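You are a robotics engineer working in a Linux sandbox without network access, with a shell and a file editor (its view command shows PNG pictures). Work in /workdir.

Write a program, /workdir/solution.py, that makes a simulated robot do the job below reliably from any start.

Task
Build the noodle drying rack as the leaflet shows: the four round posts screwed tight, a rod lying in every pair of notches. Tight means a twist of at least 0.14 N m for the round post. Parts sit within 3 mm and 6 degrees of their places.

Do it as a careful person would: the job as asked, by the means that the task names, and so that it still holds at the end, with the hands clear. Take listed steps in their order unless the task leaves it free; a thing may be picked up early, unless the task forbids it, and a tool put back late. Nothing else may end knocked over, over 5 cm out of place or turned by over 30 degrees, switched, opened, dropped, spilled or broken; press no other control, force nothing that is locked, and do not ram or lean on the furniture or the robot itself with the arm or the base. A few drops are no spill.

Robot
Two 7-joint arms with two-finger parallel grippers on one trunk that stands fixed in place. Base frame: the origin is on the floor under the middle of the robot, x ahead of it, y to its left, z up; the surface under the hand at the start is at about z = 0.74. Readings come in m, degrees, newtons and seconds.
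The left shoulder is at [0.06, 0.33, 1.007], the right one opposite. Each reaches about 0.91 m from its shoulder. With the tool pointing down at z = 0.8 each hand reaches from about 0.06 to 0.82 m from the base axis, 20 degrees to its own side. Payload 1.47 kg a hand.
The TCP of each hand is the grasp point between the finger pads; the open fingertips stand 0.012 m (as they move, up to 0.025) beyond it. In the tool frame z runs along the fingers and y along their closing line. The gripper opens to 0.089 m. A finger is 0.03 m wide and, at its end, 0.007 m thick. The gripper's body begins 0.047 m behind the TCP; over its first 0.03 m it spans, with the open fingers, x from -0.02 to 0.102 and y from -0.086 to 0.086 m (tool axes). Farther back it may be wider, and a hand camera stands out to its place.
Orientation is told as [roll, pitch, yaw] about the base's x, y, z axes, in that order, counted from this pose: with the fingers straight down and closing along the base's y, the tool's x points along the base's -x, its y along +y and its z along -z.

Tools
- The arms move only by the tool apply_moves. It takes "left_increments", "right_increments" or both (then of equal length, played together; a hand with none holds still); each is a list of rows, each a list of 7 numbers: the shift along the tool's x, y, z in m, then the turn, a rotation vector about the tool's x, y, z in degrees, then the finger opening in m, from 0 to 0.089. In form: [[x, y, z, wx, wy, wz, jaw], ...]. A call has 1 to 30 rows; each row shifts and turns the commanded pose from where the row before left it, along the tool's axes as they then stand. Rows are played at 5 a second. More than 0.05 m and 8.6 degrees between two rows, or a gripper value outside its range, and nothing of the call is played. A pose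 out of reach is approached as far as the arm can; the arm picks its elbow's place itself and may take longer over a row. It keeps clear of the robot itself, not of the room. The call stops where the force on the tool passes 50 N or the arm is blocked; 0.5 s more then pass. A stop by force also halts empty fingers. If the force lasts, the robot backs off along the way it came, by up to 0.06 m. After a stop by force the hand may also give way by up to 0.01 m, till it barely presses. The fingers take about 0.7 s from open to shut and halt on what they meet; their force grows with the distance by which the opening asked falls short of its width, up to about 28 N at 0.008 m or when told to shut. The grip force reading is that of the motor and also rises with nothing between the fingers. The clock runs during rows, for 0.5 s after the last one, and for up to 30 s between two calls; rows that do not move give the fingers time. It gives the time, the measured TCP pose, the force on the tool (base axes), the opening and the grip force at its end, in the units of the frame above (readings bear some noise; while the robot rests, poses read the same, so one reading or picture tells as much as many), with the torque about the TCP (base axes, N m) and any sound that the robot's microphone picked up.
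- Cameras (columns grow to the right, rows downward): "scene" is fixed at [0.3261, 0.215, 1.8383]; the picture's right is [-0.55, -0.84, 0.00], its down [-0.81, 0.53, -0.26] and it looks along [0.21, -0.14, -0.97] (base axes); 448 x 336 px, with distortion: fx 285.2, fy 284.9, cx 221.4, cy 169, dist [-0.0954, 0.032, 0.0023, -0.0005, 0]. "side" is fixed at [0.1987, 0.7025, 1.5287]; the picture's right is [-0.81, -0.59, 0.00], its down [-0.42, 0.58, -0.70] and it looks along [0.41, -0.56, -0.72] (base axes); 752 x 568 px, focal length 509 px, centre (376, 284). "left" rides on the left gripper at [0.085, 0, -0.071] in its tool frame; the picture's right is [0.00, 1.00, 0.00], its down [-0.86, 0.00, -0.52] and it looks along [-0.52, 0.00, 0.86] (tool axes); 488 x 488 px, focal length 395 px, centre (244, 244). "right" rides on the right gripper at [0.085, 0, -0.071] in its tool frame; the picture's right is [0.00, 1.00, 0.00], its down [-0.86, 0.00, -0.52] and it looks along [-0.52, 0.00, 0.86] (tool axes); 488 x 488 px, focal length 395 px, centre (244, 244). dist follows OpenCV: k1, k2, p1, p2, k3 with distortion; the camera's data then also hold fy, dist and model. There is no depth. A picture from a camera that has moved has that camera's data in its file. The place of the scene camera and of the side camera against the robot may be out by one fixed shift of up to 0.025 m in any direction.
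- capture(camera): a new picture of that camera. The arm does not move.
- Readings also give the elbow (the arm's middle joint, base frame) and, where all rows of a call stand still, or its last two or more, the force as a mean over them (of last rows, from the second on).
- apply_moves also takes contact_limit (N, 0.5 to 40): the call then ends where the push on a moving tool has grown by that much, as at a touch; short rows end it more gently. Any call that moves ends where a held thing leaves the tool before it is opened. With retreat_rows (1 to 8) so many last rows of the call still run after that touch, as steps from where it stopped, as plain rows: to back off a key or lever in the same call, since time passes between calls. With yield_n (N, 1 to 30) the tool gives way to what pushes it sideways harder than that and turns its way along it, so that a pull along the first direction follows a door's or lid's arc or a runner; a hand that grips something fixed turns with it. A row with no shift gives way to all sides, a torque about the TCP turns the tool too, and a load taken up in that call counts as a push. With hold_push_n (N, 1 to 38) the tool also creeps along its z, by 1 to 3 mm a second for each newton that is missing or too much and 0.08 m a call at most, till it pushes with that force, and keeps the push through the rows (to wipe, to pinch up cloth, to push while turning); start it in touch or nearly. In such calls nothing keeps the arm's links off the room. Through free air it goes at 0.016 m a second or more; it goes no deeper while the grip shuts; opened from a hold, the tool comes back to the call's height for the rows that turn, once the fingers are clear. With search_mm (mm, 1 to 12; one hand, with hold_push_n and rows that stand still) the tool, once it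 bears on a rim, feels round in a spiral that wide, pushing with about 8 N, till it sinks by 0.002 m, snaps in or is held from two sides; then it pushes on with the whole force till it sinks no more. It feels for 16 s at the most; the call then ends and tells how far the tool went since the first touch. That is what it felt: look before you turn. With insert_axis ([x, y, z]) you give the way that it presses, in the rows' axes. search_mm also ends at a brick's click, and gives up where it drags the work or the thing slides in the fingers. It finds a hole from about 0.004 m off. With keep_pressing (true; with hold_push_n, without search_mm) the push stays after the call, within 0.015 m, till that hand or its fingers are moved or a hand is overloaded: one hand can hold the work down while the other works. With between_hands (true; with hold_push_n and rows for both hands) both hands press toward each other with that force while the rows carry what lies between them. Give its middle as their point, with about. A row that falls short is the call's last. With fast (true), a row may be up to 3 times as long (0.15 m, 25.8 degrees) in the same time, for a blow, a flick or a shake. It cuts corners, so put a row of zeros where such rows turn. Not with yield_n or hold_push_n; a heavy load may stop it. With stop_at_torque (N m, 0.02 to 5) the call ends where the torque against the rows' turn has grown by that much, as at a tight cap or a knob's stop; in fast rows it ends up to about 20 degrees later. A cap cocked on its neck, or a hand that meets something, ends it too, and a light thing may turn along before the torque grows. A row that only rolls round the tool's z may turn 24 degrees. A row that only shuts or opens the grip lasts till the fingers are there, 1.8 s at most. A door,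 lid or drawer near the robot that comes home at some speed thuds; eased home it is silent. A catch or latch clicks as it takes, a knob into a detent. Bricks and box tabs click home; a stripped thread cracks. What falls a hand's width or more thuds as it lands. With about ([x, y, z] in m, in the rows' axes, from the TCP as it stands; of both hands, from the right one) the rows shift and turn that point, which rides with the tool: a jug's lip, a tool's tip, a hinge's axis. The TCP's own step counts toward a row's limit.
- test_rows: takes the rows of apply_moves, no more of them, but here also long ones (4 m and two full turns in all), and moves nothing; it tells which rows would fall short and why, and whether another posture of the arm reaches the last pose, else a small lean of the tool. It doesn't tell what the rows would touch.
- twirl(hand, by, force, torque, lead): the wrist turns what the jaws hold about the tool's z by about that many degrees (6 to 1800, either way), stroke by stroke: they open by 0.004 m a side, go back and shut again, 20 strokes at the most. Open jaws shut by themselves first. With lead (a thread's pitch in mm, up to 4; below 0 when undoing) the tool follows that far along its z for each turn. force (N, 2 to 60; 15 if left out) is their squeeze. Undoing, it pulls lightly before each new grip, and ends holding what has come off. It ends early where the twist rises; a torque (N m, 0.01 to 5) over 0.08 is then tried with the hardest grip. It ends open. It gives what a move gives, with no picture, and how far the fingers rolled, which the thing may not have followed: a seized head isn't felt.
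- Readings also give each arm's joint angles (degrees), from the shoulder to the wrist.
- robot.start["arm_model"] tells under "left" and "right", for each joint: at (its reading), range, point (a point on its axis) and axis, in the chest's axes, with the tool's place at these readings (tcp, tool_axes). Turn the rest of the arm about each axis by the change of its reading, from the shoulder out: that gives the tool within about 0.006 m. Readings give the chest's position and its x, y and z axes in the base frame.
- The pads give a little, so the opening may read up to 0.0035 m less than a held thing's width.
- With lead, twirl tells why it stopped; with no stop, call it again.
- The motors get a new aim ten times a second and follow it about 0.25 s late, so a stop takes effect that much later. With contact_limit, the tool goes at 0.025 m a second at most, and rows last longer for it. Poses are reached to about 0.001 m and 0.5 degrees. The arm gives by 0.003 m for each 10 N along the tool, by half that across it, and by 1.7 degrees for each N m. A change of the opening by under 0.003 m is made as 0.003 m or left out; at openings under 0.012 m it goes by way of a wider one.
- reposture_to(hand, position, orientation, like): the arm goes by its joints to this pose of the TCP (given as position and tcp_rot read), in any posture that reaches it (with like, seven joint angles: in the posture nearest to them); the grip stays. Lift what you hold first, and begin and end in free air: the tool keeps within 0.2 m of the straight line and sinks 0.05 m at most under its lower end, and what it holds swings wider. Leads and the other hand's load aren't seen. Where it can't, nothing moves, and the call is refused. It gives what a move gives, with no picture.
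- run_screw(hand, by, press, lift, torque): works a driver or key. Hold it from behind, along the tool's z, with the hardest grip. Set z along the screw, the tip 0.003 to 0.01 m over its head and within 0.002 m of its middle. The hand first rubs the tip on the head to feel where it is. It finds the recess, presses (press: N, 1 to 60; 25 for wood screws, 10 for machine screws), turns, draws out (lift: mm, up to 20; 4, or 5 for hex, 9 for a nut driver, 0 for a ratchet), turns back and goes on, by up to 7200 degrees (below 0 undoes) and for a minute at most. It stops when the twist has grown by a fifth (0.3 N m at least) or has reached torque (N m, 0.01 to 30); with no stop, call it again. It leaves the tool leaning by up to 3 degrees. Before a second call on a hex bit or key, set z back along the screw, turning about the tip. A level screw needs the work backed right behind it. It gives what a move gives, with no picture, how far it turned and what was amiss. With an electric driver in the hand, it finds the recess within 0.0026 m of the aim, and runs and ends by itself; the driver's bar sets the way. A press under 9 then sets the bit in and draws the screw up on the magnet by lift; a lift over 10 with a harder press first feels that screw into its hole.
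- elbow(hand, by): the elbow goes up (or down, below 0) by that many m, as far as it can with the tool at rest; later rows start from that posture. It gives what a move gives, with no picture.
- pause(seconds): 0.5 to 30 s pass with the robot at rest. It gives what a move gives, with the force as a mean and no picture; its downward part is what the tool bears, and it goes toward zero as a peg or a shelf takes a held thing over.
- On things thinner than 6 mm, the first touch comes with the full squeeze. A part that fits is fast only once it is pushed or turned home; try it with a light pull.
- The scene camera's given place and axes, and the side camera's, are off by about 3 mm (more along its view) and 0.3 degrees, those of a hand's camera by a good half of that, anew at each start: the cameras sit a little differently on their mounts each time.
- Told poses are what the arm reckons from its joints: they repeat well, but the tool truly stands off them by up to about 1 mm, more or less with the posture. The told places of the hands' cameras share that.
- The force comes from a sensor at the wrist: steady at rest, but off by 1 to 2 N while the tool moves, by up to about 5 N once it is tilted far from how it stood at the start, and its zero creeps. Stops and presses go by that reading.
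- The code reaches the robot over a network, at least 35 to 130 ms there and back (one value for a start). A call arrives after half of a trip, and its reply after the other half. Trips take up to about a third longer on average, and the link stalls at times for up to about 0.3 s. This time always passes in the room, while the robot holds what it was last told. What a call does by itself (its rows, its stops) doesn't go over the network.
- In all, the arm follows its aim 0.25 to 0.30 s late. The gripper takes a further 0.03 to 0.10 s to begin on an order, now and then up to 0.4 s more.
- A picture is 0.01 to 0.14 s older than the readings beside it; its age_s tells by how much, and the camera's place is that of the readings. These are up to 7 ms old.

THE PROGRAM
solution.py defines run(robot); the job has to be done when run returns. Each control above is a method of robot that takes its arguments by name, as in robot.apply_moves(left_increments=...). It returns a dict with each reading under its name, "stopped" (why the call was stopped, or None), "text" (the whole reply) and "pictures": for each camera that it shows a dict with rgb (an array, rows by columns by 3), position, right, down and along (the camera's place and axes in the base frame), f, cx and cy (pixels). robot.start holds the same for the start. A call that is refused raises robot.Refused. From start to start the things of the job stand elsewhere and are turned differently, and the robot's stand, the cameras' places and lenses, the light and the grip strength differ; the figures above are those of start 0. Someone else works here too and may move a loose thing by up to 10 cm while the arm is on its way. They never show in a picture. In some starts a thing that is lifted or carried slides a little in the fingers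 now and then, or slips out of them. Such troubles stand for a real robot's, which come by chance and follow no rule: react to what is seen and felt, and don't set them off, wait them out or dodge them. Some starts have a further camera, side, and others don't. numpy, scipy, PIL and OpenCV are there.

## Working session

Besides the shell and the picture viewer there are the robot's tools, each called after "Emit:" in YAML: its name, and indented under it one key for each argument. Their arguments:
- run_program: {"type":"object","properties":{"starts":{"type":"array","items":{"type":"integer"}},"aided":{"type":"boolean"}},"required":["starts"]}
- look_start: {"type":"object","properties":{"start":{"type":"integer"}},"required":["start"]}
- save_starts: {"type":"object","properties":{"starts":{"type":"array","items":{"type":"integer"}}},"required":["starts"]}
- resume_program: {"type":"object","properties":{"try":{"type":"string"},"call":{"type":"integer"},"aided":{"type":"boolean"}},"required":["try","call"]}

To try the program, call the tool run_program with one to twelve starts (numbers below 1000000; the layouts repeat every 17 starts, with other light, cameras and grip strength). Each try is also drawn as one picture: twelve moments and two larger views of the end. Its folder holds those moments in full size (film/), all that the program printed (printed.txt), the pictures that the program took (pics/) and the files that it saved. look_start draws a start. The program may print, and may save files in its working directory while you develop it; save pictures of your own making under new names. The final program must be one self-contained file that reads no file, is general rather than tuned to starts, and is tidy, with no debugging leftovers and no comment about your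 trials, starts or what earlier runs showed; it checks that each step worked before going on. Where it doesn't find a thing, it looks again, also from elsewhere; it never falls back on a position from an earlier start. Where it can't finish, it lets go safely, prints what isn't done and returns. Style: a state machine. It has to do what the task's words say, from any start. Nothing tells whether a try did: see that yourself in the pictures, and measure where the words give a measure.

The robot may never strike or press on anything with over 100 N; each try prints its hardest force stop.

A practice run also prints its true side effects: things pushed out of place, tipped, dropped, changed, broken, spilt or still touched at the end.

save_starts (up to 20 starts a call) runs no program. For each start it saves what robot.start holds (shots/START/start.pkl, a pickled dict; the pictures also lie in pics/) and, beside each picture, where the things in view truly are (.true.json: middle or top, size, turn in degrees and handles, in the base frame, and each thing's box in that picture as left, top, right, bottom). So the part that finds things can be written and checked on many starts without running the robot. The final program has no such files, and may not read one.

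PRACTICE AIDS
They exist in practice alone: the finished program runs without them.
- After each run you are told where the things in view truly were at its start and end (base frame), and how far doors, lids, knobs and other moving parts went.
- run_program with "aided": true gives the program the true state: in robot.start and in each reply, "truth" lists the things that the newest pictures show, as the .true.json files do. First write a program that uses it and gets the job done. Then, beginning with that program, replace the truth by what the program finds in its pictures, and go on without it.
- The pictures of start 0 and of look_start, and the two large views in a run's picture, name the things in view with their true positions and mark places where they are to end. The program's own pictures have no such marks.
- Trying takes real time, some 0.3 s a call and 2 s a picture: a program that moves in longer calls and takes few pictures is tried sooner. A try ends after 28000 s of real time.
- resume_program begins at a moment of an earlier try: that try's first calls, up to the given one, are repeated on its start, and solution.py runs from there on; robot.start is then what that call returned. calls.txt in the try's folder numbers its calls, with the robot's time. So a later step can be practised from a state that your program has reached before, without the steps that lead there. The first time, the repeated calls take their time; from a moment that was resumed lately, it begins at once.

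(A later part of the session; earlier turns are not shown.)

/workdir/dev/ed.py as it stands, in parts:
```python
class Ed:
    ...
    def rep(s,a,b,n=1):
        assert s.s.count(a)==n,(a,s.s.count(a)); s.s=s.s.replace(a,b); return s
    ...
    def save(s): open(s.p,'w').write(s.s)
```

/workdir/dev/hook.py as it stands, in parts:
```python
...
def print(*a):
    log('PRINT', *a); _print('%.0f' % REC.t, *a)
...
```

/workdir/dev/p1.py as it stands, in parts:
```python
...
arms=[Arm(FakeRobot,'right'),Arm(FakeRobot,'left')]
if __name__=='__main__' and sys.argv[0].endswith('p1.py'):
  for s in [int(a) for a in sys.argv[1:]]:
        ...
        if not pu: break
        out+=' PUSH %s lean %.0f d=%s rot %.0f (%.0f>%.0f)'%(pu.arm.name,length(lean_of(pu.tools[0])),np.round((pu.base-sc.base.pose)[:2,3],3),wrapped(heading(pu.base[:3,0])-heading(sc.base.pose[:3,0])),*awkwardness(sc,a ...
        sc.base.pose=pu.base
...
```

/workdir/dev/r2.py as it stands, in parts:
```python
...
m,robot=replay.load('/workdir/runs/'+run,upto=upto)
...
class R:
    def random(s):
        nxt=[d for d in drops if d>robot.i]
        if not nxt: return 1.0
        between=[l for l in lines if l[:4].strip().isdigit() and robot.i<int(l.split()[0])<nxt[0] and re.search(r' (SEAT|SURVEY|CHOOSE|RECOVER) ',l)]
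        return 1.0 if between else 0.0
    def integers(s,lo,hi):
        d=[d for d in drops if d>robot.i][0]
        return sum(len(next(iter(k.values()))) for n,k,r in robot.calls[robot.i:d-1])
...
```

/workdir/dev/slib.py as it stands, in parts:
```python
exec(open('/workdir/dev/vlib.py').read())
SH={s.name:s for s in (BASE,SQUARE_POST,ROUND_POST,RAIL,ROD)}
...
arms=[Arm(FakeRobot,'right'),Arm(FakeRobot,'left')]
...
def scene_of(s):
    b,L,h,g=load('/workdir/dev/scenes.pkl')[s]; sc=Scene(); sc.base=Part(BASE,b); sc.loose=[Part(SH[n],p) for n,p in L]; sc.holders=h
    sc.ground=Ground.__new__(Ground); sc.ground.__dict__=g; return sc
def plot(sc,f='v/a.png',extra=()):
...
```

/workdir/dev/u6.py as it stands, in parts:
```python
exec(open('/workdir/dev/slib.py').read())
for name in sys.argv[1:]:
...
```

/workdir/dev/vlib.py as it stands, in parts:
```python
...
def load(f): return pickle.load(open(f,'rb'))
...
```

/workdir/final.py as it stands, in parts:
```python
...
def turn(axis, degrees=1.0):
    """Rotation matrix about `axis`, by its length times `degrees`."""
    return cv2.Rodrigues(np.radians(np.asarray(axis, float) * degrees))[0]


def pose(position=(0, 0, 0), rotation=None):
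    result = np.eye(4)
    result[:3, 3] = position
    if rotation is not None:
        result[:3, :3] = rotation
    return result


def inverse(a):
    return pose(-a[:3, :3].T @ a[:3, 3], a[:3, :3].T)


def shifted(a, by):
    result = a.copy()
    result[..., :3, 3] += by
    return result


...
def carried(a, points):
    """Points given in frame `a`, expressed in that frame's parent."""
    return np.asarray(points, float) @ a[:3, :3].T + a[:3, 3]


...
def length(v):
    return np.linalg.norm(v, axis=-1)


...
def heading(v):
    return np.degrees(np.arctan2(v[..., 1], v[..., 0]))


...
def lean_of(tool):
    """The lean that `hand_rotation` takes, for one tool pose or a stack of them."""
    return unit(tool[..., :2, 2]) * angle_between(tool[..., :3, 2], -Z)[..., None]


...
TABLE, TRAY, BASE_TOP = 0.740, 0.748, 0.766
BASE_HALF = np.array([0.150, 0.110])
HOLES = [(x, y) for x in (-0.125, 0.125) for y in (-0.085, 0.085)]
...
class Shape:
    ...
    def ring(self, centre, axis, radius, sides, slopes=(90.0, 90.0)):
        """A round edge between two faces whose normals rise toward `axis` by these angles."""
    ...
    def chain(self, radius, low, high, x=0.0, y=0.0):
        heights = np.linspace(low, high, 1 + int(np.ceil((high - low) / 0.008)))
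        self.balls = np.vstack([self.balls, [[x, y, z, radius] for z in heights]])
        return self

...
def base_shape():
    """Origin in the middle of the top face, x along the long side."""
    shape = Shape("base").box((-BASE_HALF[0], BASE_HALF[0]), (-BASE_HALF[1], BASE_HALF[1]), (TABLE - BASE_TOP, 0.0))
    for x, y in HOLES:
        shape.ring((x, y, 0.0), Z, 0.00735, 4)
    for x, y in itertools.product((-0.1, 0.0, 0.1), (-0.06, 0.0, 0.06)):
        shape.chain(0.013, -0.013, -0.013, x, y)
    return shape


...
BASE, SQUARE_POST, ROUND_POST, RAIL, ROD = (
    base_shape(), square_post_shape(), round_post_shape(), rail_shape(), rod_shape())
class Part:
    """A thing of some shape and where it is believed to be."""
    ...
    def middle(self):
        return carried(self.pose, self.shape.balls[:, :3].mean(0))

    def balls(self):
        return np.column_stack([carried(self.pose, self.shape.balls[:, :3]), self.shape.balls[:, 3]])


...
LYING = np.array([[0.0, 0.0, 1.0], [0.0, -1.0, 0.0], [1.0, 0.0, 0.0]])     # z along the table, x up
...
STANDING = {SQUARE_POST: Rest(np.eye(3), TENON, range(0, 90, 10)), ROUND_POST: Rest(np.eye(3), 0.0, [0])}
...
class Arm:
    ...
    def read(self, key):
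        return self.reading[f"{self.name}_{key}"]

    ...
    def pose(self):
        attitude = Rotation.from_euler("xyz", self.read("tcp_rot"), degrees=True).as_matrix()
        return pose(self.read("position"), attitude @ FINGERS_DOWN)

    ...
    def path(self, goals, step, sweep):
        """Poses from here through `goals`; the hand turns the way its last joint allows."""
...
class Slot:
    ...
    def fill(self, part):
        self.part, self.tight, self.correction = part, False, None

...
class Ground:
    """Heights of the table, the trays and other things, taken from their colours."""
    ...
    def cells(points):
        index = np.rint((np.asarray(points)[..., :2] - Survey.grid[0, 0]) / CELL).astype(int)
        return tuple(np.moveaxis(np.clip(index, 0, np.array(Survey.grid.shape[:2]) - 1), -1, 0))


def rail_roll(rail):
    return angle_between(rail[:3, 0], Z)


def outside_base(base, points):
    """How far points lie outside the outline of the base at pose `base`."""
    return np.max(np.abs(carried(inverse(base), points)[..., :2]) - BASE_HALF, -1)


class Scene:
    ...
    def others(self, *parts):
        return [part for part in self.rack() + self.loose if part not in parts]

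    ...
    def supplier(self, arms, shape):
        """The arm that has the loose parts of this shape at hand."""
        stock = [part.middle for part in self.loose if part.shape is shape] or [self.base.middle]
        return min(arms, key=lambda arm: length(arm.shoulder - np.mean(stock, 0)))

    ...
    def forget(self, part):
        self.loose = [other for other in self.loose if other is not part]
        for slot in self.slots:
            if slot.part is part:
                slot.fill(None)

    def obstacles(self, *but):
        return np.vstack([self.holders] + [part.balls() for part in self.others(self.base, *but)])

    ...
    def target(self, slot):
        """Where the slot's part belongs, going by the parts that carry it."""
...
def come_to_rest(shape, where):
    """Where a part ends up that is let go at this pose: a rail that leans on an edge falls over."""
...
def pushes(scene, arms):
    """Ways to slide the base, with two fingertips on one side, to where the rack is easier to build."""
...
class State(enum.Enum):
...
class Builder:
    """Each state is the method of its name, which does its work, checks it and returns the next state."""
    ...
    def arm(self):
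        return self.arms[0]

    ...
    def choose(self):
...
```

View /workdir/v/a.png

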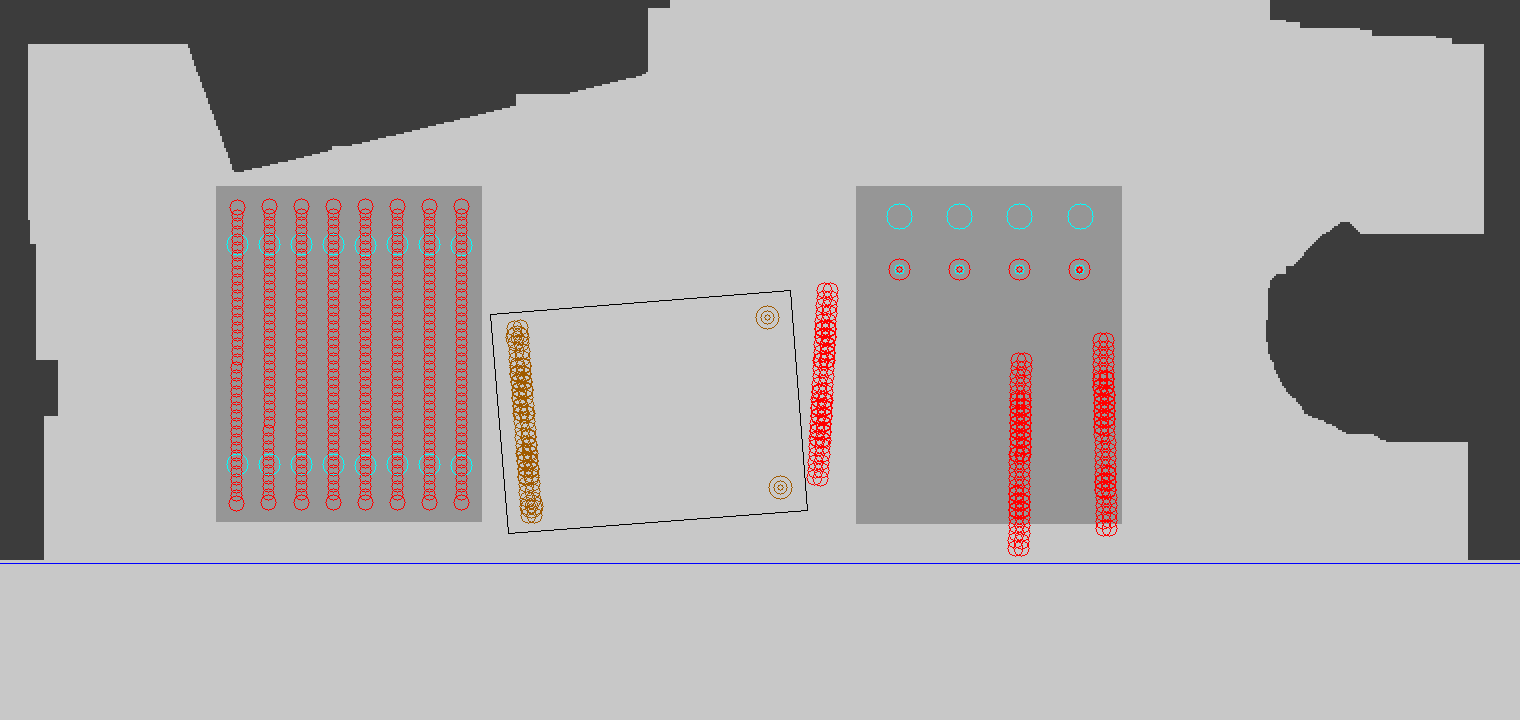

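```bash
cd /workdir; grep -n "PRINT\|plan\|found rail" runs/027_start7/log.txt | awk -F: '$1>440' | grep -v "CARRY$" | cut -c1-210 | head -40
```

```text
448: 241   533.6 PRINT DROP rail at [ 0.5903 -0.0511  0.9803] edge 0.396
450: 242   534.9 PRINT stopped while trying to bring it over its place and look at both: dropped on purpose
453: 243   535.9 PRINT a rail slipped out of the fingers
524: 282   589.3       found rail [ 0.5758 -0.0628  0.7546] axis [-0.9987  0.0515 -0.0021] x [ 0.0009 -0.0247 -0.9997] 0.79
530: 285   624.4     plan right [ 0.5758 -0.0628  0.7546] cost 1.3 lean [ 1.236  23.9682] [ 1.236  23.9682] grip [ 0.125  -0.0125  0.0075] SHOVE
609: 326   687.7       found rail [ 0.6379 -0.065   0.7538] axis [-0.9995  0.0315 -0.0051] x [ 0.004  -0.0369 -0.9993] 0.78
615: 329   722.6     plan right [ 0.6379 -0.065   0.7538] cost 0.2 lean [ 0.3775 11.9941] [ 0.3775 11.9941] grip [0.0046 0.117  0.0055] SHOVE
694: 370   781.5       found rail [ 0.6665 -0.0649  0.7536] axis [ 0.9999 -0.0164 -0.0021] x [-0.0027 -0.0337 -0.9994] 0.77
928: 499  1056.9 PRINT DROP round post at [0.6392 0.1687 1.016 ] edge 0.396
930: 500  1058.2 PRINT stopped while trying to bring it over its place and look at both: dropped on purpose
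933: 501  1059.2 PRINT a round post slipped out of the fingers
1004: 539  1110.4       found rail [ 0.6668 -0.0643  0.7543] axis [ 0.9999 -0.0153 -0.0039] x [-0.0044 -0.0316 -0.9995] 0.72
1121: 615  1315.0 PRINT DROP round post at [ 0.6882 -0.2008  1.0172] edge 0.396
1123: 616  1316.3 PRINT stopped while trying to bring it over its place and look at both: dropped on purpose
1126: 617  1317.5 PRINT a round post slipped out of the fingers
1197: 655  1371.4       found rail [ 0.6664 -0.065   0.7535] axis [ 0.9998 -0.0179 -0.0016] x [-0.0021 -0.0267 -0.9996] 0.80
1407: 812  1746.8 PRINT DROP round post at [ 0.5524 -0.083   1.0167] edge 0.396
1409: 813  1747.9 PRINT stopped while trying to bring it over its place and look at both: dropped on purpose
1412: 814  1748.9 PRINT a round post slipped out of the fingers
1483: 852  1797.6       found rail [ 0.6662 -0.0647  0.7542] axis [ 0.9998 -0.0177  0.003 ] x [ 0.0027 -0.0189 -0.9998] 0.81
1616: 933  1994.6     plan left [0.5991 0.1192 0.883 ] cost 1.3 lean [0. 0.] [0. 0.] grip [0.    0.    0.014] ADJUST
1642: 949  2016.2     plan left [0.5314 0.1143 0.883 ] cost 0.9 lean [0. 0.] [0. 0.] grip [0.    0.    0.014] ADJUST
1698: 972  2045.4     plan left [0.5652 0.1137 0.883 ] cost 1.0 lean [0. 0.] [0. 0.] grip [0.    0.    0.014] ADJUST
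1797:1013  2123.0 PRINT step 6, rail at [-0.125, 0.0, 0.206] on the base: no way to get a part there
1867:1049  2177.0       found rail [ 0.6661 -0.0648  0.7543] axis [ 0.9999 -0.0168  0.0016] x [ 0.0011 -0.0269 -0.9996] 0.80
1870:1049  2177.0 PRINT step 6, rail at [-0.125, 0.0, 0.206] on the base: no way to get a part there
1941:1086  2255.4       found rail [ 0.6667 -0.064   0.7549] axis [ 0.9999 -0.0152 -0.0002] x [-0.0001  0.006  -1.    ] 0.76
1945:1087  2255.4     plan right [ 0.6667 -0.064   0.7549] cost 2.4 lean [ 0.5175 33.9961] [ 0.5175 33.9961] grip [ 0.125  -0.0113  0.0081] SHOVE
2025:1127  2348.8       found rail [ 0.6879 -0.0646  0.7545] axis [ 0.9999 -0.0145 -0.0068] x [-0.0071 -0.0148 -0.9999] 0.80
2028:1127  2348.8 PRINT step 6, rail at [-0.125, 0.0, 0.206] on the base: no way to get a part there
2100:1165  2430.1       found rail [ 0.6882 -0.0639  0.7549] axis [ 0.9999 -0.0107  0.003 ] x [ 0.0031  0.0039 -1.    ] 0.76
2106:1167  2465.8 PRINT not done: step 6, rail at [-0.125, 0.0, 0.206] on the base is missing
```

```bash
cd /workdir; cp -r src dev/src_027; cat dev/p2.py; cat dev/ed.py; grep -n "obstacles(" src/*.py | cut -c1-170; ls dev/ts_027*
```

```text
exec(open('/workdir/dev/p1.py').read())
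for s in [int(a) for a in sys.argv[1:]]:
    sc=scene_of(s); sc.ground.heights=cv2.dilate(sc.ground.heights,np.ones((3,3)))
    for k in range(3):
        pu=next(pushes(sc,arms),None)
        if not pu: break
        sc.base.pose=pu.base
    out=f'{s} '
    for sl in sc.slots:
        parts=[p for p in sc.loose if p.shape is sl.shape]
        goals=sc.target(sl)@HANDLING[sl.shape].symmetries
        t=time.time()
        nu=next(nudges(sc,arms,parts),None)
        if nu:
            print(' nudge',nu.arm.name,np.round(nu.part.middle,3),np.round((nu.goal-nu.part.pose)[:3,3],3),lean_of(nu.part.pose@inverse(nu.grip)),nu.grip[:3,3],time.time()-t); nu.part.pose=nu.goal
        pl=next(plans(sc,arms,parts,goals),None)
        if pl is None:
            print(' NONE',sl,[np.round(p.middle,3) for p in parts])
            for p in parts:
                t=time.time(); d=next(detours(sc,arms,p,goals),None); print('  detour',d and (d.arm.name,np.round(d.goal[:3,3],3)),time.time()-t)
            sl.part=Part(sl.shape,sc.target(sl)); continue
        out+=' %d:%s%.0f/%.0f'%(sl.step,pl.arm.name[0],length(lean_of(pl.part.pose@inverse(pl.grip))),length(lean_of(pl.goal@inverse(pl.grip))))
        if sl.shape is ROD: out+='(%.2f)'%pl.part.middle[1]
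        sc.loose.remove(pl.part); pl.part.pose=pl.goal; sl.part=pl.part
    print(out)
class Ed:
    def __init__(s,name): s.p=f'/workdir/src/{name}.py'; s.s=open(s.p).read()
    def rep(s,a,b,n=1):
        assert s.s.count(a)==n,(a,s.s.count(a)); s.s=s.s.replace(a,b); return s
    def between(s,a,b,new):
        i=s.s.index(a); j=s.s.index(b,i); s.s=s.s[:i]+new+s.s[j:]; return s
    def save(s): open(s.p,'w').write(s.s)
src/e_scene.py:124:    def obstacles(self, *but):
src/e_scene.py:132:        bare[Ground.cells(self.obstacles(*but))] = False
src/f_plan.py:87:    tools, obstacles = grasps(scene, part, pad, anywhere=True)[0], scene.obstacles(part)
src/f_plan.py:111:    obstacles = {part: scene.obstacles(part) for part in parts}
src/f_plan.py:187:        fixed, opening = scene.obstacles(part, *neighbours), HANDLING[part.shape].opening
src/f_plan.py:203:            if scene.part_clearance(moved, scene.obstacles(part)) > -0.003 and len(grasps(scene, moved)[0]):
src/f_plan.py:227:        obstacles, axis, open_ways = scene.obstacles(part), unit(part.pose[:3, 2] * (1, 1, 0)), {-1, 1}
src/f_plan.py:260:    start, obstacles = arm.aim, scene.obstacles()
src/f_plan.py:290:    obstacles, opening = scene.obstacles(), round(arm.read("width"), 3)
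src/f_plan.py:304:    hold, obstacles = carried(post.pose, POST_HOLDS[0]), scene.obstacles(post)
src/f_plan.py:361:    obstacles = scene.obstacles()
src/g_states.py:77:        while scene.ground and goal[2, 3] < 1.2 and scene.clearance(arm, goal, JAW_OPEN, scene.obstacles(), arm.load) < 0.045:
src/g_states.py:404:                and access(scene, arm, released(tool, shape), HANDLING[shape].opening, scene.obstacles()) > TIGHT)
dev/ts_027_start15_120.pkl
dev/ts_027_start15_207.pkl
dev/ts_027_start15_274.pkl
dev/ts_027_start15_482.pkl
dev/ts_027_start15_52.pkl
dev/ts_027_start15_603.pkl
dev/ts_027_start15_744.pkl
dev/ts_027_start7_1049.pkl
dev/ts_027_start7_122.pkl
dev/ts_027_start7_282.pkl
dev/ts_027_start7_326.pkl
dev/ts_027_start7_370.pkl
dev/ts_027_start7_52.pkl
dev/ts_027_start7_539.pkl
dev/ts_027_start7_655.pkl
dev/ts_027_start7_852.pkl
```

```bash
cd /workdir; cat dev/p1.py | head -30; cat > dev/mc.py <<'E'
"""mc.py out first last [src] : random resting places of a dropped part; can the chooser get it into the rack?"""
import sys,io,contextlib
SRC=sys.argv[4] if len(sys.argv)>4 else 'src'
exec(open('/workdir/dev/slib.py').read().replace("exec(open('/workdir/dev/vlib.py').read())","exec(open('/workdir/dev/vlib.py').read().replace('/workdir/src/','/workdir/'+SRC+'/'))"))
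def pushed(s):
    f=f'/workdir/dev/pushed_{s}.pkl'; sc=scene_of(s); sc.ground.heights=cv2.dilate(sc.ground.heights,np.ones((3,3)))
    if not os.path.exists(f):
        for k in range(3):
            pu=next(pushes(sc,arms),None)
            if not pu: break
            sc.base.pose=pu.base
        pickle.dump(sc.base.pose,open(f,'wb'))
    sc.base.pose=load(f); return sc
def true_height(sc,pts):
    h=cv2.erode(sc.ground.heights,np.ones((3,3)))[Ground.cells(pts)]
    return np.maximum(h,BASE_TOP*(outside_base(sc.base.pose,pts)<0))
def settle(sc,shape,xy,yaw,roll,floor=None):
    best=None
    for pitch in np.arange(-24,25,1.0):
        R=turn(Z,yaw)@turn(Y,pitch)@LYING@turn(Z,roll); c=shape.balls[:,:3].mean(0)
        pts=(np.vstack([shape.edges[:,0]]+[[[r*np.cos(a),r*np.sin(a),z] for a in np.arange(0,6.28,0.52) for r,z,_,_ in shape.flanks]]*bool(shape.flanks))-c)@R.T+[*xy,0]
        z=np.max((true_height(sc,pts) if floor is None else floor)-pts[:,2])
        if best is None or z<best[0]: best=(z,pose(np.array([*xy,z])-R@c,R))
    return Part(shape,best[1])
def case(seed):
    rng=np.random.default_rng(seed); s=seed%17; sc=pushed(s)
    shape=[ROUND_POST,SQUARE_POST,RAIL,ROD][rng.choice(4,p=[.42,.16,.26,.16])]
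    order=[]
    for step in range(2,8):
        sl=[x for x in sc.slots if x.step==step]
        order+=sorted(sl,key=lambda x:-length(sc.target(x)[:3,3]-sc.supplier(arms,x.shape).shoulder))
    slot=rng.choice([x for x in order if x.shape is shape])
    for x in order:
        cand=[p for p in sc.loose if p.shape is x.shape]
        p=min(cand,key=lambda p:outside_base(sc.base.pose,p.balls()[:,:3]).min()-(x.shape is RAIL and rail_roll(p.pose)<60))
        sc.loose.remove(p)
        if x is slot: break
        x.fill(Part(x.shape,sc.target(x))); x.tight=True
    src,dst=p.middle[:2],sc.target(slot)[:2,3]
    for _ in range(300):
        xy=src+rng.uniform(0,1)*(dst-src)+rng.normal(size=2)*(0.05 if shape is ROUND_POST else 0.025)
        yaw=rng.uniform(0,360) if shape in STANDING else heading(p.pose[:3,2])+rng.normal()*30
        roll=90*rng.integers(4)*(shape is RAIL); kind='free'; floor=None
        if rng.random()<{ROUND_POST:.35,SQUARE_POST:.15,RAIL:.2,ROD:.1}[shape]:
            loc=carried(inverse(sc.base.pose),[*xy,0])[:2]; k=np.argmax(np.abs(loc)-BASE_HALF); loc[k]=np.sign(loc[k])*(BASE_HALF[k]+(0.0095 if shape is ROD else 0.0135)+rng.exponential(0.003))
            if abs(loc[1-k])>BASE_HALF[1-k]+0.02: continue
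            xy=carried(sc.base.pose,[*loc,0])[:2]; yaw=heading(sc.base.pose[:3,1-k])+180*rng.integers(2); kind='wall'
        elif slot.step>=5 and np.all(np.abs(carried(inverse(sc.base.pose),[*xy,0])[:2])<(0.11,0.05)) and rng.random()<0.6:
            floor=BASE_TOP+0.123; kind='on rods'
        if xy[0]<sc.ground.edge+0.03: continue
        q=settle(sc,shape,xy,yaw,roll,floor)
        if q.middle[2]>(floor or BASE_TOP)+0.016: continue
        ob=np.vstack([sc.holders]+[o.balls() for o in sc.others(sc.base)]); b=q.balls()
        pen=(b[:,3:]+ob[:,3]-length(b[:,None,:3]-ob[:,:3])).max()
        if pen>0.002 and shape is ROD and pen<0.02:
            for dz in np.arange(0.002,0.022,0.002):
                if (b[:,3:]+ob[:,3]-length(b[:,None,:3]+dz*Z-ob[:,:3])).max()<0.001: q.pose=shifted(q.pose,dz*Z); pen=0; kind='on top'; break
        if pen<=0.002: break
    sc.loose.append(q)
    return sc,q,slot,kind
def play(sc,q,verbose=False):
    b=Builder.__new__(Builder); b.arms=list(arms); b.scene=sc; b.halts=0; log=[]
    b.use=lambda arm:(b.arms.reverse() if arm is not b.arm else None)
    for a in arms: a.can_follow=lambda g:True
    while True:
        b.inspected=9
        with contextlib.redirect_stdout(io.StringIO()): st=b.choose()
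        if st is State.TIGHTEN: b.slot.tight=True; continue
        if st is not State.APPROACH: return False,log
        p=b.plan; pick=p.part.pose@inverse(p.grip)
        if verbose: print(b.slot.step,b.purpose.name,p.arm.name,p.part.shape.name,np.round(p.part.middle,3),'->',np.round(Part(p.part.shape,p.goal).middle,3),'lean %.0f'%length(lean_of(pick)),flush=True)
        if p.part is q or b.purpose is not State.CARRY: log.append(b.purpose.name[:3].lower() if p.part is not q else b.purpose.name[:3])
        sc.forget(p.part)
        if b.purpose in (State.CARRY,State.ADJUST):
            p.part.pose=p.goal; b.slot.fill(p.part)
            if p.part is q: return True,log
        else:
            p.part.pose=come_to_rest(p.part.shape,p.goal) if b.purpose is State.PUT_DOWN else p.goal; sc.loose.append(p.part)
if __name__=='__main__':
    if sys.argv[1]=='-':
        sc,q,slot,kind=case(int(sys.argv[2])); plot(sc); print(slot,kind,q.middle,q.pose[:3,2],q.pose[:3,0]); print(play(sc,q,True))
    else:
        out=open(sys.argv[1],'a')
        for seed in (eval(sys.argv[2]) if sys.argv[3]=='-' else range(int(sys.argv[2]),int(sys.argv[3]))):
            sc,q,slot,kind=case(seed); t=time.time(); loc=carried(inverse(sc.base.pose),q.middle); m=q.middle-sc.base.middle; z=q.middle[2]; yaw=heading(q.pose[:3,2]); roll=rail_roll(q.pose)
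            ok,log=play(sc,q)
            print(seed,'OK  ' if ok else 'FAIL',q.shape.name,'step',slot.step,kind,'rel %.3f %.3f z %.3f yaw %.0f'%(m[0],m[1],z,yaw),'roll %.0f'%roll*(q.shape is RAIL),' '.join(log),'%.0fs'%(time.time()-t),file=out,flush=True)
E
ps aux | grep r2.py | head -4; ls dev/ts_027*
```

```text
exec(open('/workdir/dev/vlib.py').read())
SH={s.name:s for s in (BASE,SQUARE_POST,ROUND_POST,RAIL,ROD)}
class FakeRobot: start={'left_width':0.089,'right_width':0.089,'left_tcp_rot':[0,0,0],'right_tcp_rot':[0,0,0],'left_position':[.4,.1,1.1],'right_position':[.4,-.1,1.1]}
def scene_of(s):
    b,L,h,g=load('dev/scenes.pkl')[s]; sc=Scene(); sc.base=Part(BASE,b); sc.loose=[Part(SH[n],p) for n,p in L]; sc.holders=h
    sc.ground=Ground.__new__(Ground); sc.ground.__dict__=g; return sc
arms=[Arm(FakeRobot,'right'),Arm(FakeRobot,'left')]
if __name__=='__main__' and sys.argv[0].endswith('p1.py'):
  for s in [int(a) for a in sys.argv[1:]]:
    sc=scene_of(s); t=time.time(); out=''
    for k in range(3):
        pu=next(pushes(sc,arms),None)
        if not pu: break
        out+=' PUSH %s lean %.0f d=%s rot %.0f (%.0f>%.0f)'%(pu.arm.name,length(lean_of(pu.tools[0])),np.round((pu.base-sc.base.pose)[:2,3],3),wrapped(heading(pu.base[:3,0])-heading(sc.base.pose[:3,0])),*awkwardness(sc,arms,np.array([sc.base.pose,pu.base])))
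        sc.base.pose=pu.base
    out+=' %.0fs\n   '%(time.time()-t)
    for sl in sc.slots:
        parts=[p for p in sc.loose if p.shape is sl.shape]
        pl=next(plans(sc,arms,parts,sc.target(sl)@HANDLING[sl.shape].symmetries),None)
        if pl is None: out+=' %d:NONE'%sl.step; sl.part=Part(sl.shape,sc.target(sl)); continue
        out+=' %d:%s%.0f/%.0f'%(sl.step,pl.arm.name[0],length(lean_of(pl.part.pose@inverse(pl.grip))),length(lean_of(pl.goal@inverse(pl.grip))))
        sc.loose.remove(pl.part); pl.part.pose=pl.goal; sl.part=pl.part
        if sl.shape is ROUND_POST: st=strokes(sc,pl.arm,pl.part); out+='[%d@%.0f]'%(len(st)*8-8,length(lean_of(st[0])) if st else -1)
    print(s,'%.0fs'%(time.time()-t),out,flush=True)
agent    26037  0.0  0.0   4320  2648 ?        S    04:59   0:00 grep r2.py
dev/ts_027_start15_120.pkl
dev/ts_027_start15_207.pkl
dev/ts_027_start15_274.pkl
dev/ts_027_start15_482.pkl
dev/ts_027_start15_52.pkl
dev/ts_027_start15_603.pkl
dev/ts_027_start15_744.pkl
dev/ts_027_start15_929.pkl
dev/ts_027_start7_1049.pkl
dev/ts_027_start7_122.pkl
dev/ts_027_start7_282.pkl
dev/ts_027_start7_326.pkl
dev/ts_027_start7_370.pkl
dev/ts_027_start7_52.pkl
dev/ts_027_start7_539.pkl
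dev/ts_027_start7_655.pkl
dev/ts_027_start7_852.pkl
```

```bash
cd /workdir; kill 25499; sleep 1; ps aux | grep "r2.py\|xargs" | head; time timeout 550 python dev/mc.py /tmp/mc_old.txt 0 24 dev/src_027; cat /tmp/mc_old.txt
```

```text
agent    26059  0.0  0.0   4324  2632 ?        S    04:59   0:00 grep r2.py\|xargsTraceback (most recent call last):
  File "/workdir/dev/mc.py", line 85, in <module>
    sc,q,slot,kind=case(seed); t=time.time(); loc=carried(inverse(sc.base.pose),q.middle); m=q.middle-sc.base.middle; z=q.middle[2]; yaw=heading(q.pose[:3,2]); roll=rail_roll(q.pose)
                   ~~~~^^^^^^
  File "/workdir/dev/mc.py", line 26, in case
    rng=np.random.default_rng(seed); s=seed%17; sc=pushed(s)
                                                   ~~~~~~^^^
  File "/workdir/dev/mc.py", line 6, in pushed
    f=f'/workdir/dev/pushed_{s}.pkl'; sc=scene_of(s); sc.ground.heights=cv2.dilate(sc.ground.heights,np.ones((3,3)))
                                         ~~~~~~~~^^^
  File "<string>", line 12, in scene_of
KeyError: 0

real	0m0.981s
user	0m0.547s
sys	0m0.045s
```

```bash
cd /workdir; python -c "
import pickle; d=pickle.load(open('dev/scenes.pkl','rb')); print(list(d))"; ps -eo pid,ppid,cmd | grep -v "^ *[0-9]* *[0-9]* \[" | tail -12 | cut -c1-200
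```

```text
[1, 2, 4, 5, 7, 9, 10, 14, 15, 16]
  444     1 line_io_tools/binary_backend --uid 1000 --gid 1000 --startup-timeout 60 --env {"AWS_CA_BUNDLE": "/etc/ssl/certs/ca-certificates.crt", "CLOUDSDK_CORE_CUSTOM_CA_CERTS_FILE": "/etc/ssl/certs/
  445   444 bash /dev/fd/3
25497     1 bash /dev/fd/3
25500     1 bash /dev/fd/3
26078   445 bash /dev/fd/3
26079 26078 bash /dev/fd/3
26083 26079 ps -eo pid,ppid,cmd
26084 26079 grep -v ^ *[0-9]* *[0-9]* \[
26085 26079 tail -12
26086 26079 cut -c1-200
```

```bash
cd /workdir; sed -i 's/s=seed%17; sc=pushed(s)/s=[1,2,4,5,7,9,10,14,15,16][seed%10]; sc=pushed(s)/' dev/mc.py; time timeout 560 python dev/mc.py /tmp/mc_old.txt 0 30 dev/src_027; cat /tmp/mc_old.txt
```

```text
0 OK   rail step 6 free rel 0.008 -0.444 z 0.759 yaw 11 roll 90 put PUT CAR 1s
1 OK   square post step 2 free rel -0.075 -0.140 z 0.763 yaw 48  CAR 0s
2 OK   round post step 5 wall rel 0.012 0.124 z 0.751 yaw 177  SHO PUT CAR 3s
3 OK   round post step 5 free rel 0.066 0.024 z 0.777 yaw 156  PUT CAR 2s
4 OK   rod step 7 on rods rel -0.032 -0.035 z 0.897 yaw -0  CAR 1s
5 OK   rail step 3 free rel 0.068 -0.093 z 0.777 yaw 3 roll 90 PUT CAR 1s
6 OK   square post step 2 free rel -0.043 0.049 z 0.777 yaw -54  CAR 0s
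7 FAIL rail step 6 wall rel 0.005 -0.167 z 0.762 yaw 2 roll 180 SHO put 3s
8 FAIL round post step 5 wall rel 0.126 -0.016 z 0.751 yaw 90   10s
9 OK   rod step 7 on top rel 0.037 0.236 z 0.771 yaw -11  CAR 0s
10 OK   rod step 4 on top rel 0.067 0.182 z 0.773 yaw -33  CAR 1s
11 FAIL round post step 5 wall rel -0.035 -0.121 z 0.751 yaw 174   1s
12 OK   round post step 5 free rel 0.132 -0.245 z 0.759 yaw 83  PUT CAR 1s
13 OK   rod step 7 free rel -0.000 0.047 z 0.772 yaw -11  PUT CAR 2s
14 OK   rail step 6 free rel -0.092 -0.023 z 0.777 yaw 37 roll 90 PUT CAR 1s
15 OK   rail step 6 free rel -0.003 -0.212 z 0.759 yaw -14 roll 90 PUT CAR 0s
16 OK   square post step 2 wall rel 0.057 -0.165 z 0.751 yaw 5  SHO PUT CAR 3s
17 OK   rod step 4 free rel 0.028 0.052 z 0.772 yaw 3  CAR 1s
18 OK   round post step 5 free rel 0.094 -0.016 z 0.777 yaw -157  PUT CAR 2s
19 OK   square post step 2 free rel 0.179 -0.161 z 0.757 yaw -26  PUT CAR 0s
20 OK   round post step 5 wall rel 0.136 -0.149 z 0.751 yaw 171  SHO PUT CAR 2s
21 OK   rail step 3 free rel -0.017 -0.283 z 0.759 yaw 18 roll 90 PUT CAR 8s
22 OK   round post step 5 free rel 0.094 -0.215 z 0.759 yaw -4  CAR 1s
23 OK   rail step 3 free rel -0.123 -0.266 z 0.762 yaw -51 roll 180 put PUT PUT CAR 8s
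24 OK   round post step 5 free rel 0.012 -0.264 z 0.759 yaw -155  CAR 0s
25 FAIL round post step 5 free rel 0.028 -0.027 z 0.777 yaw -84  put PUT PUT PUT PUT PUT PUT PUT PUT PUT PUT 7s
26 OK   square post step 2 free rel 0.028 -0.108 z 0.777 yaw -162  CAR 0s
27 FAIL rail step 3 wall rel -0.010 -0.164 z 0.756 yaw -178 roll 90 SHO 15s
28 OK   rod step 4 free rel 0.021 0.068 z 0.774 yaw 28  CAR 1s
29 OK   round post step 5 free rel -0.004 -0.120 z 0.771 yaw 7  CAR 0s
real	2m12.862s
user	1m17.543s
sys	0m0.207s
```

```bash
cd /workdir; (nohup python dev/mc.py /tmp/mc_old.txt 30 300 dev/src_027 >/tmp/mc_old.err 2>&1 &); python dev/mc.py - 25 - dev/src_027
```

```text
step 5, round post at [-0.125, -0.085, 0.111] on the base free [ 0.6347 -0.0487  0.7769] [ 0.1055 -0.9944  0.    ] [0. 0. 1.]
5 PUT_DOWN left rod [0.62  0.028 0.883] -> [0.696 0.536 0.749] lean 0
4 PUT_DOWN left round post [ 0.635 -0.049  0.777] -> [ 0.639 -0.28   0.759] lean 46
4 PUT_DOWN right round post [ 0.639 -0.28   0.759] -> [ 0.615 -0.28   0.759] lean 0
4 PUT_DOWN right round post [ 0.615 -0.28   0.759] -> [ 0.545 -0.575  0.751] lean 0
4 PUT_DOWN right round post [ 0.545 -0.575  0.751] -> [ 0.583 -0.561  0.751] lean 0
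4 PUT_DOWN right round post [ 0.583 -0.561  0.751] -> [ 0.545 -0.599  0.751] lean 0
4 PUT_DOWN right round post [ 0.545 -0.599  0.751] -> [ 0.583 -0.561  0.751] lean 0
4 PUT_DOWN right round post [ 0.583 -0.561  0.751] -> [ 0.545 -0.599  0.751] lean 0
4 PUT_DOWN right round post [ 0.545 -0.599  0.751] -> [ 0.583 -0.561  0.751] lean 0
4 PUT_DOWN right round post [ 0.583 -0.561  0.751] -> [ 0.545 -0.599  0.751] lean 0
4 PUT_DOWN right round post [ 0.545 -0.599  0.751] -> [ 0.583 -0.561  0.751] lean 0
(False, ['put', 'PUT', 'PUT', 'PUT', 'PUT', 'PUT', 'PUT', 'PUT', 'PUT', 'PUT', 'PUT'])
```

View /workdir/v/a.png

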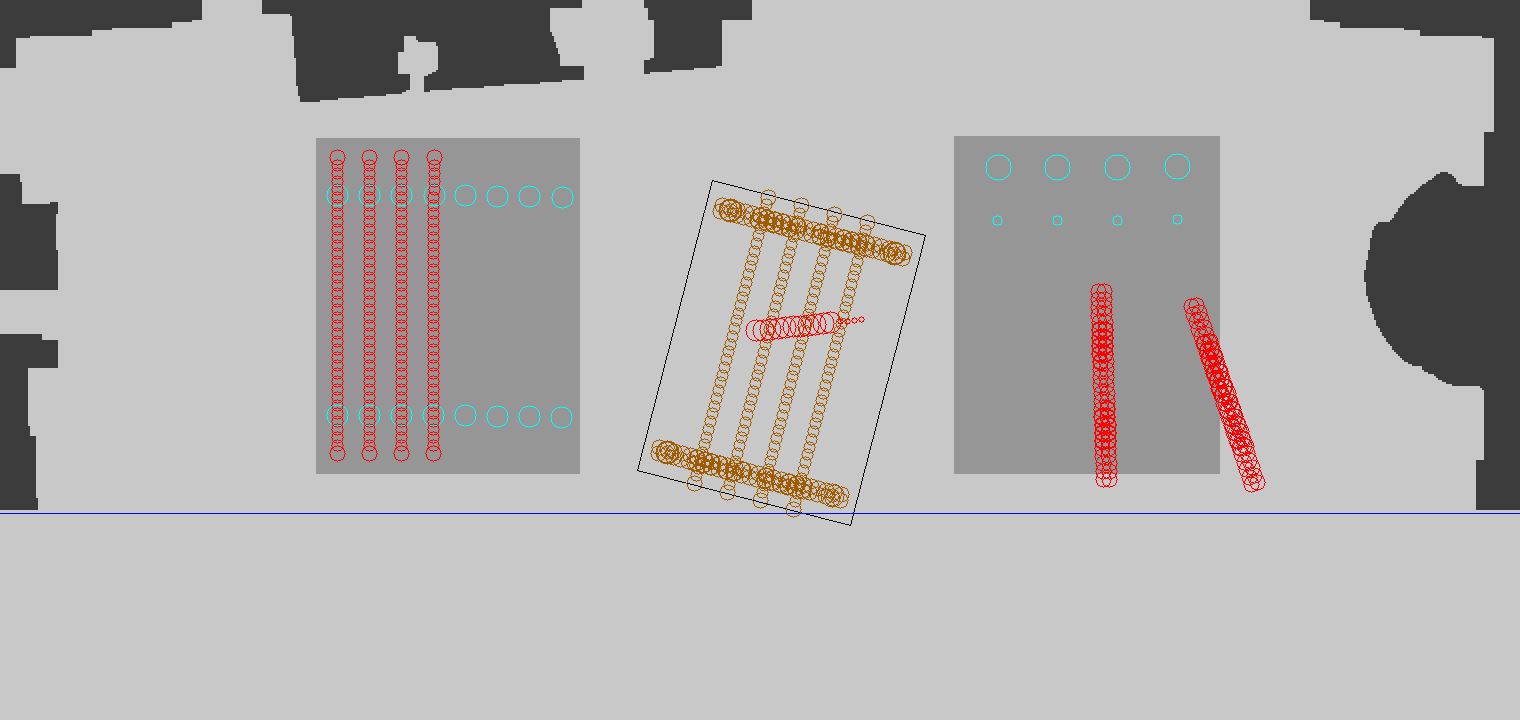

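```bash
cd /workdir; pkill -f mc.py; sed -i 's/^        sc.forget(p.part)$/        sc.forget(p.part)\n        if sc.shut_in is p.part: sc.shut_in=None/' dev/mc.py; rm /tmp/mc_old.txt; (nohup python dev/mc.py /tmp/mc_old.txt 0 300 dev/src_027 >/tmp/mc_old.err 2>&1 &)
python - <<'E'
exec(open('/workdir/dev/ed.py').read())
Ed('b_parts').rep('''    for x, y in HOLES:
        shape.ring((x, y, 0.0), Z, 0.00735, 4)
    for x, y in itertools.product((-0.1, 0.0, 0.1), (-0.06, 0.0, 0.06)):
        shape.chain(0.013, -0.013, -0.013, x, y)
    return shape
''','''    shape.balls = np.array([[*point, 0.001] for point in shape.edges[:, 0] if point[2] == 0.0])[::2]     # along the rim
    for x, y in HOLES:
        shape.ring((x, y, 0.0), Z, 0.00735, 4)
    return shape
''').save()
Ed('e_scene').rep("for part in self.others(self.base, *but)])","for part in self.others(*but)])").save()
Ed('f_plan').rep('''    obstacles = scene.obstacles()
    for index in itertools.takewhile''','''    obstacles = scene.obstacles(scene.base)
    for index in itertools.takewhile''').save()
E
python - <<'E'
exec(open('/workdir/dev/vlib.py').read())
print(len(BASE.balls),BASE.balls.mean(0))
E
```

```text
130 [0.0012 0.0008 0.     0.001 ]
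```

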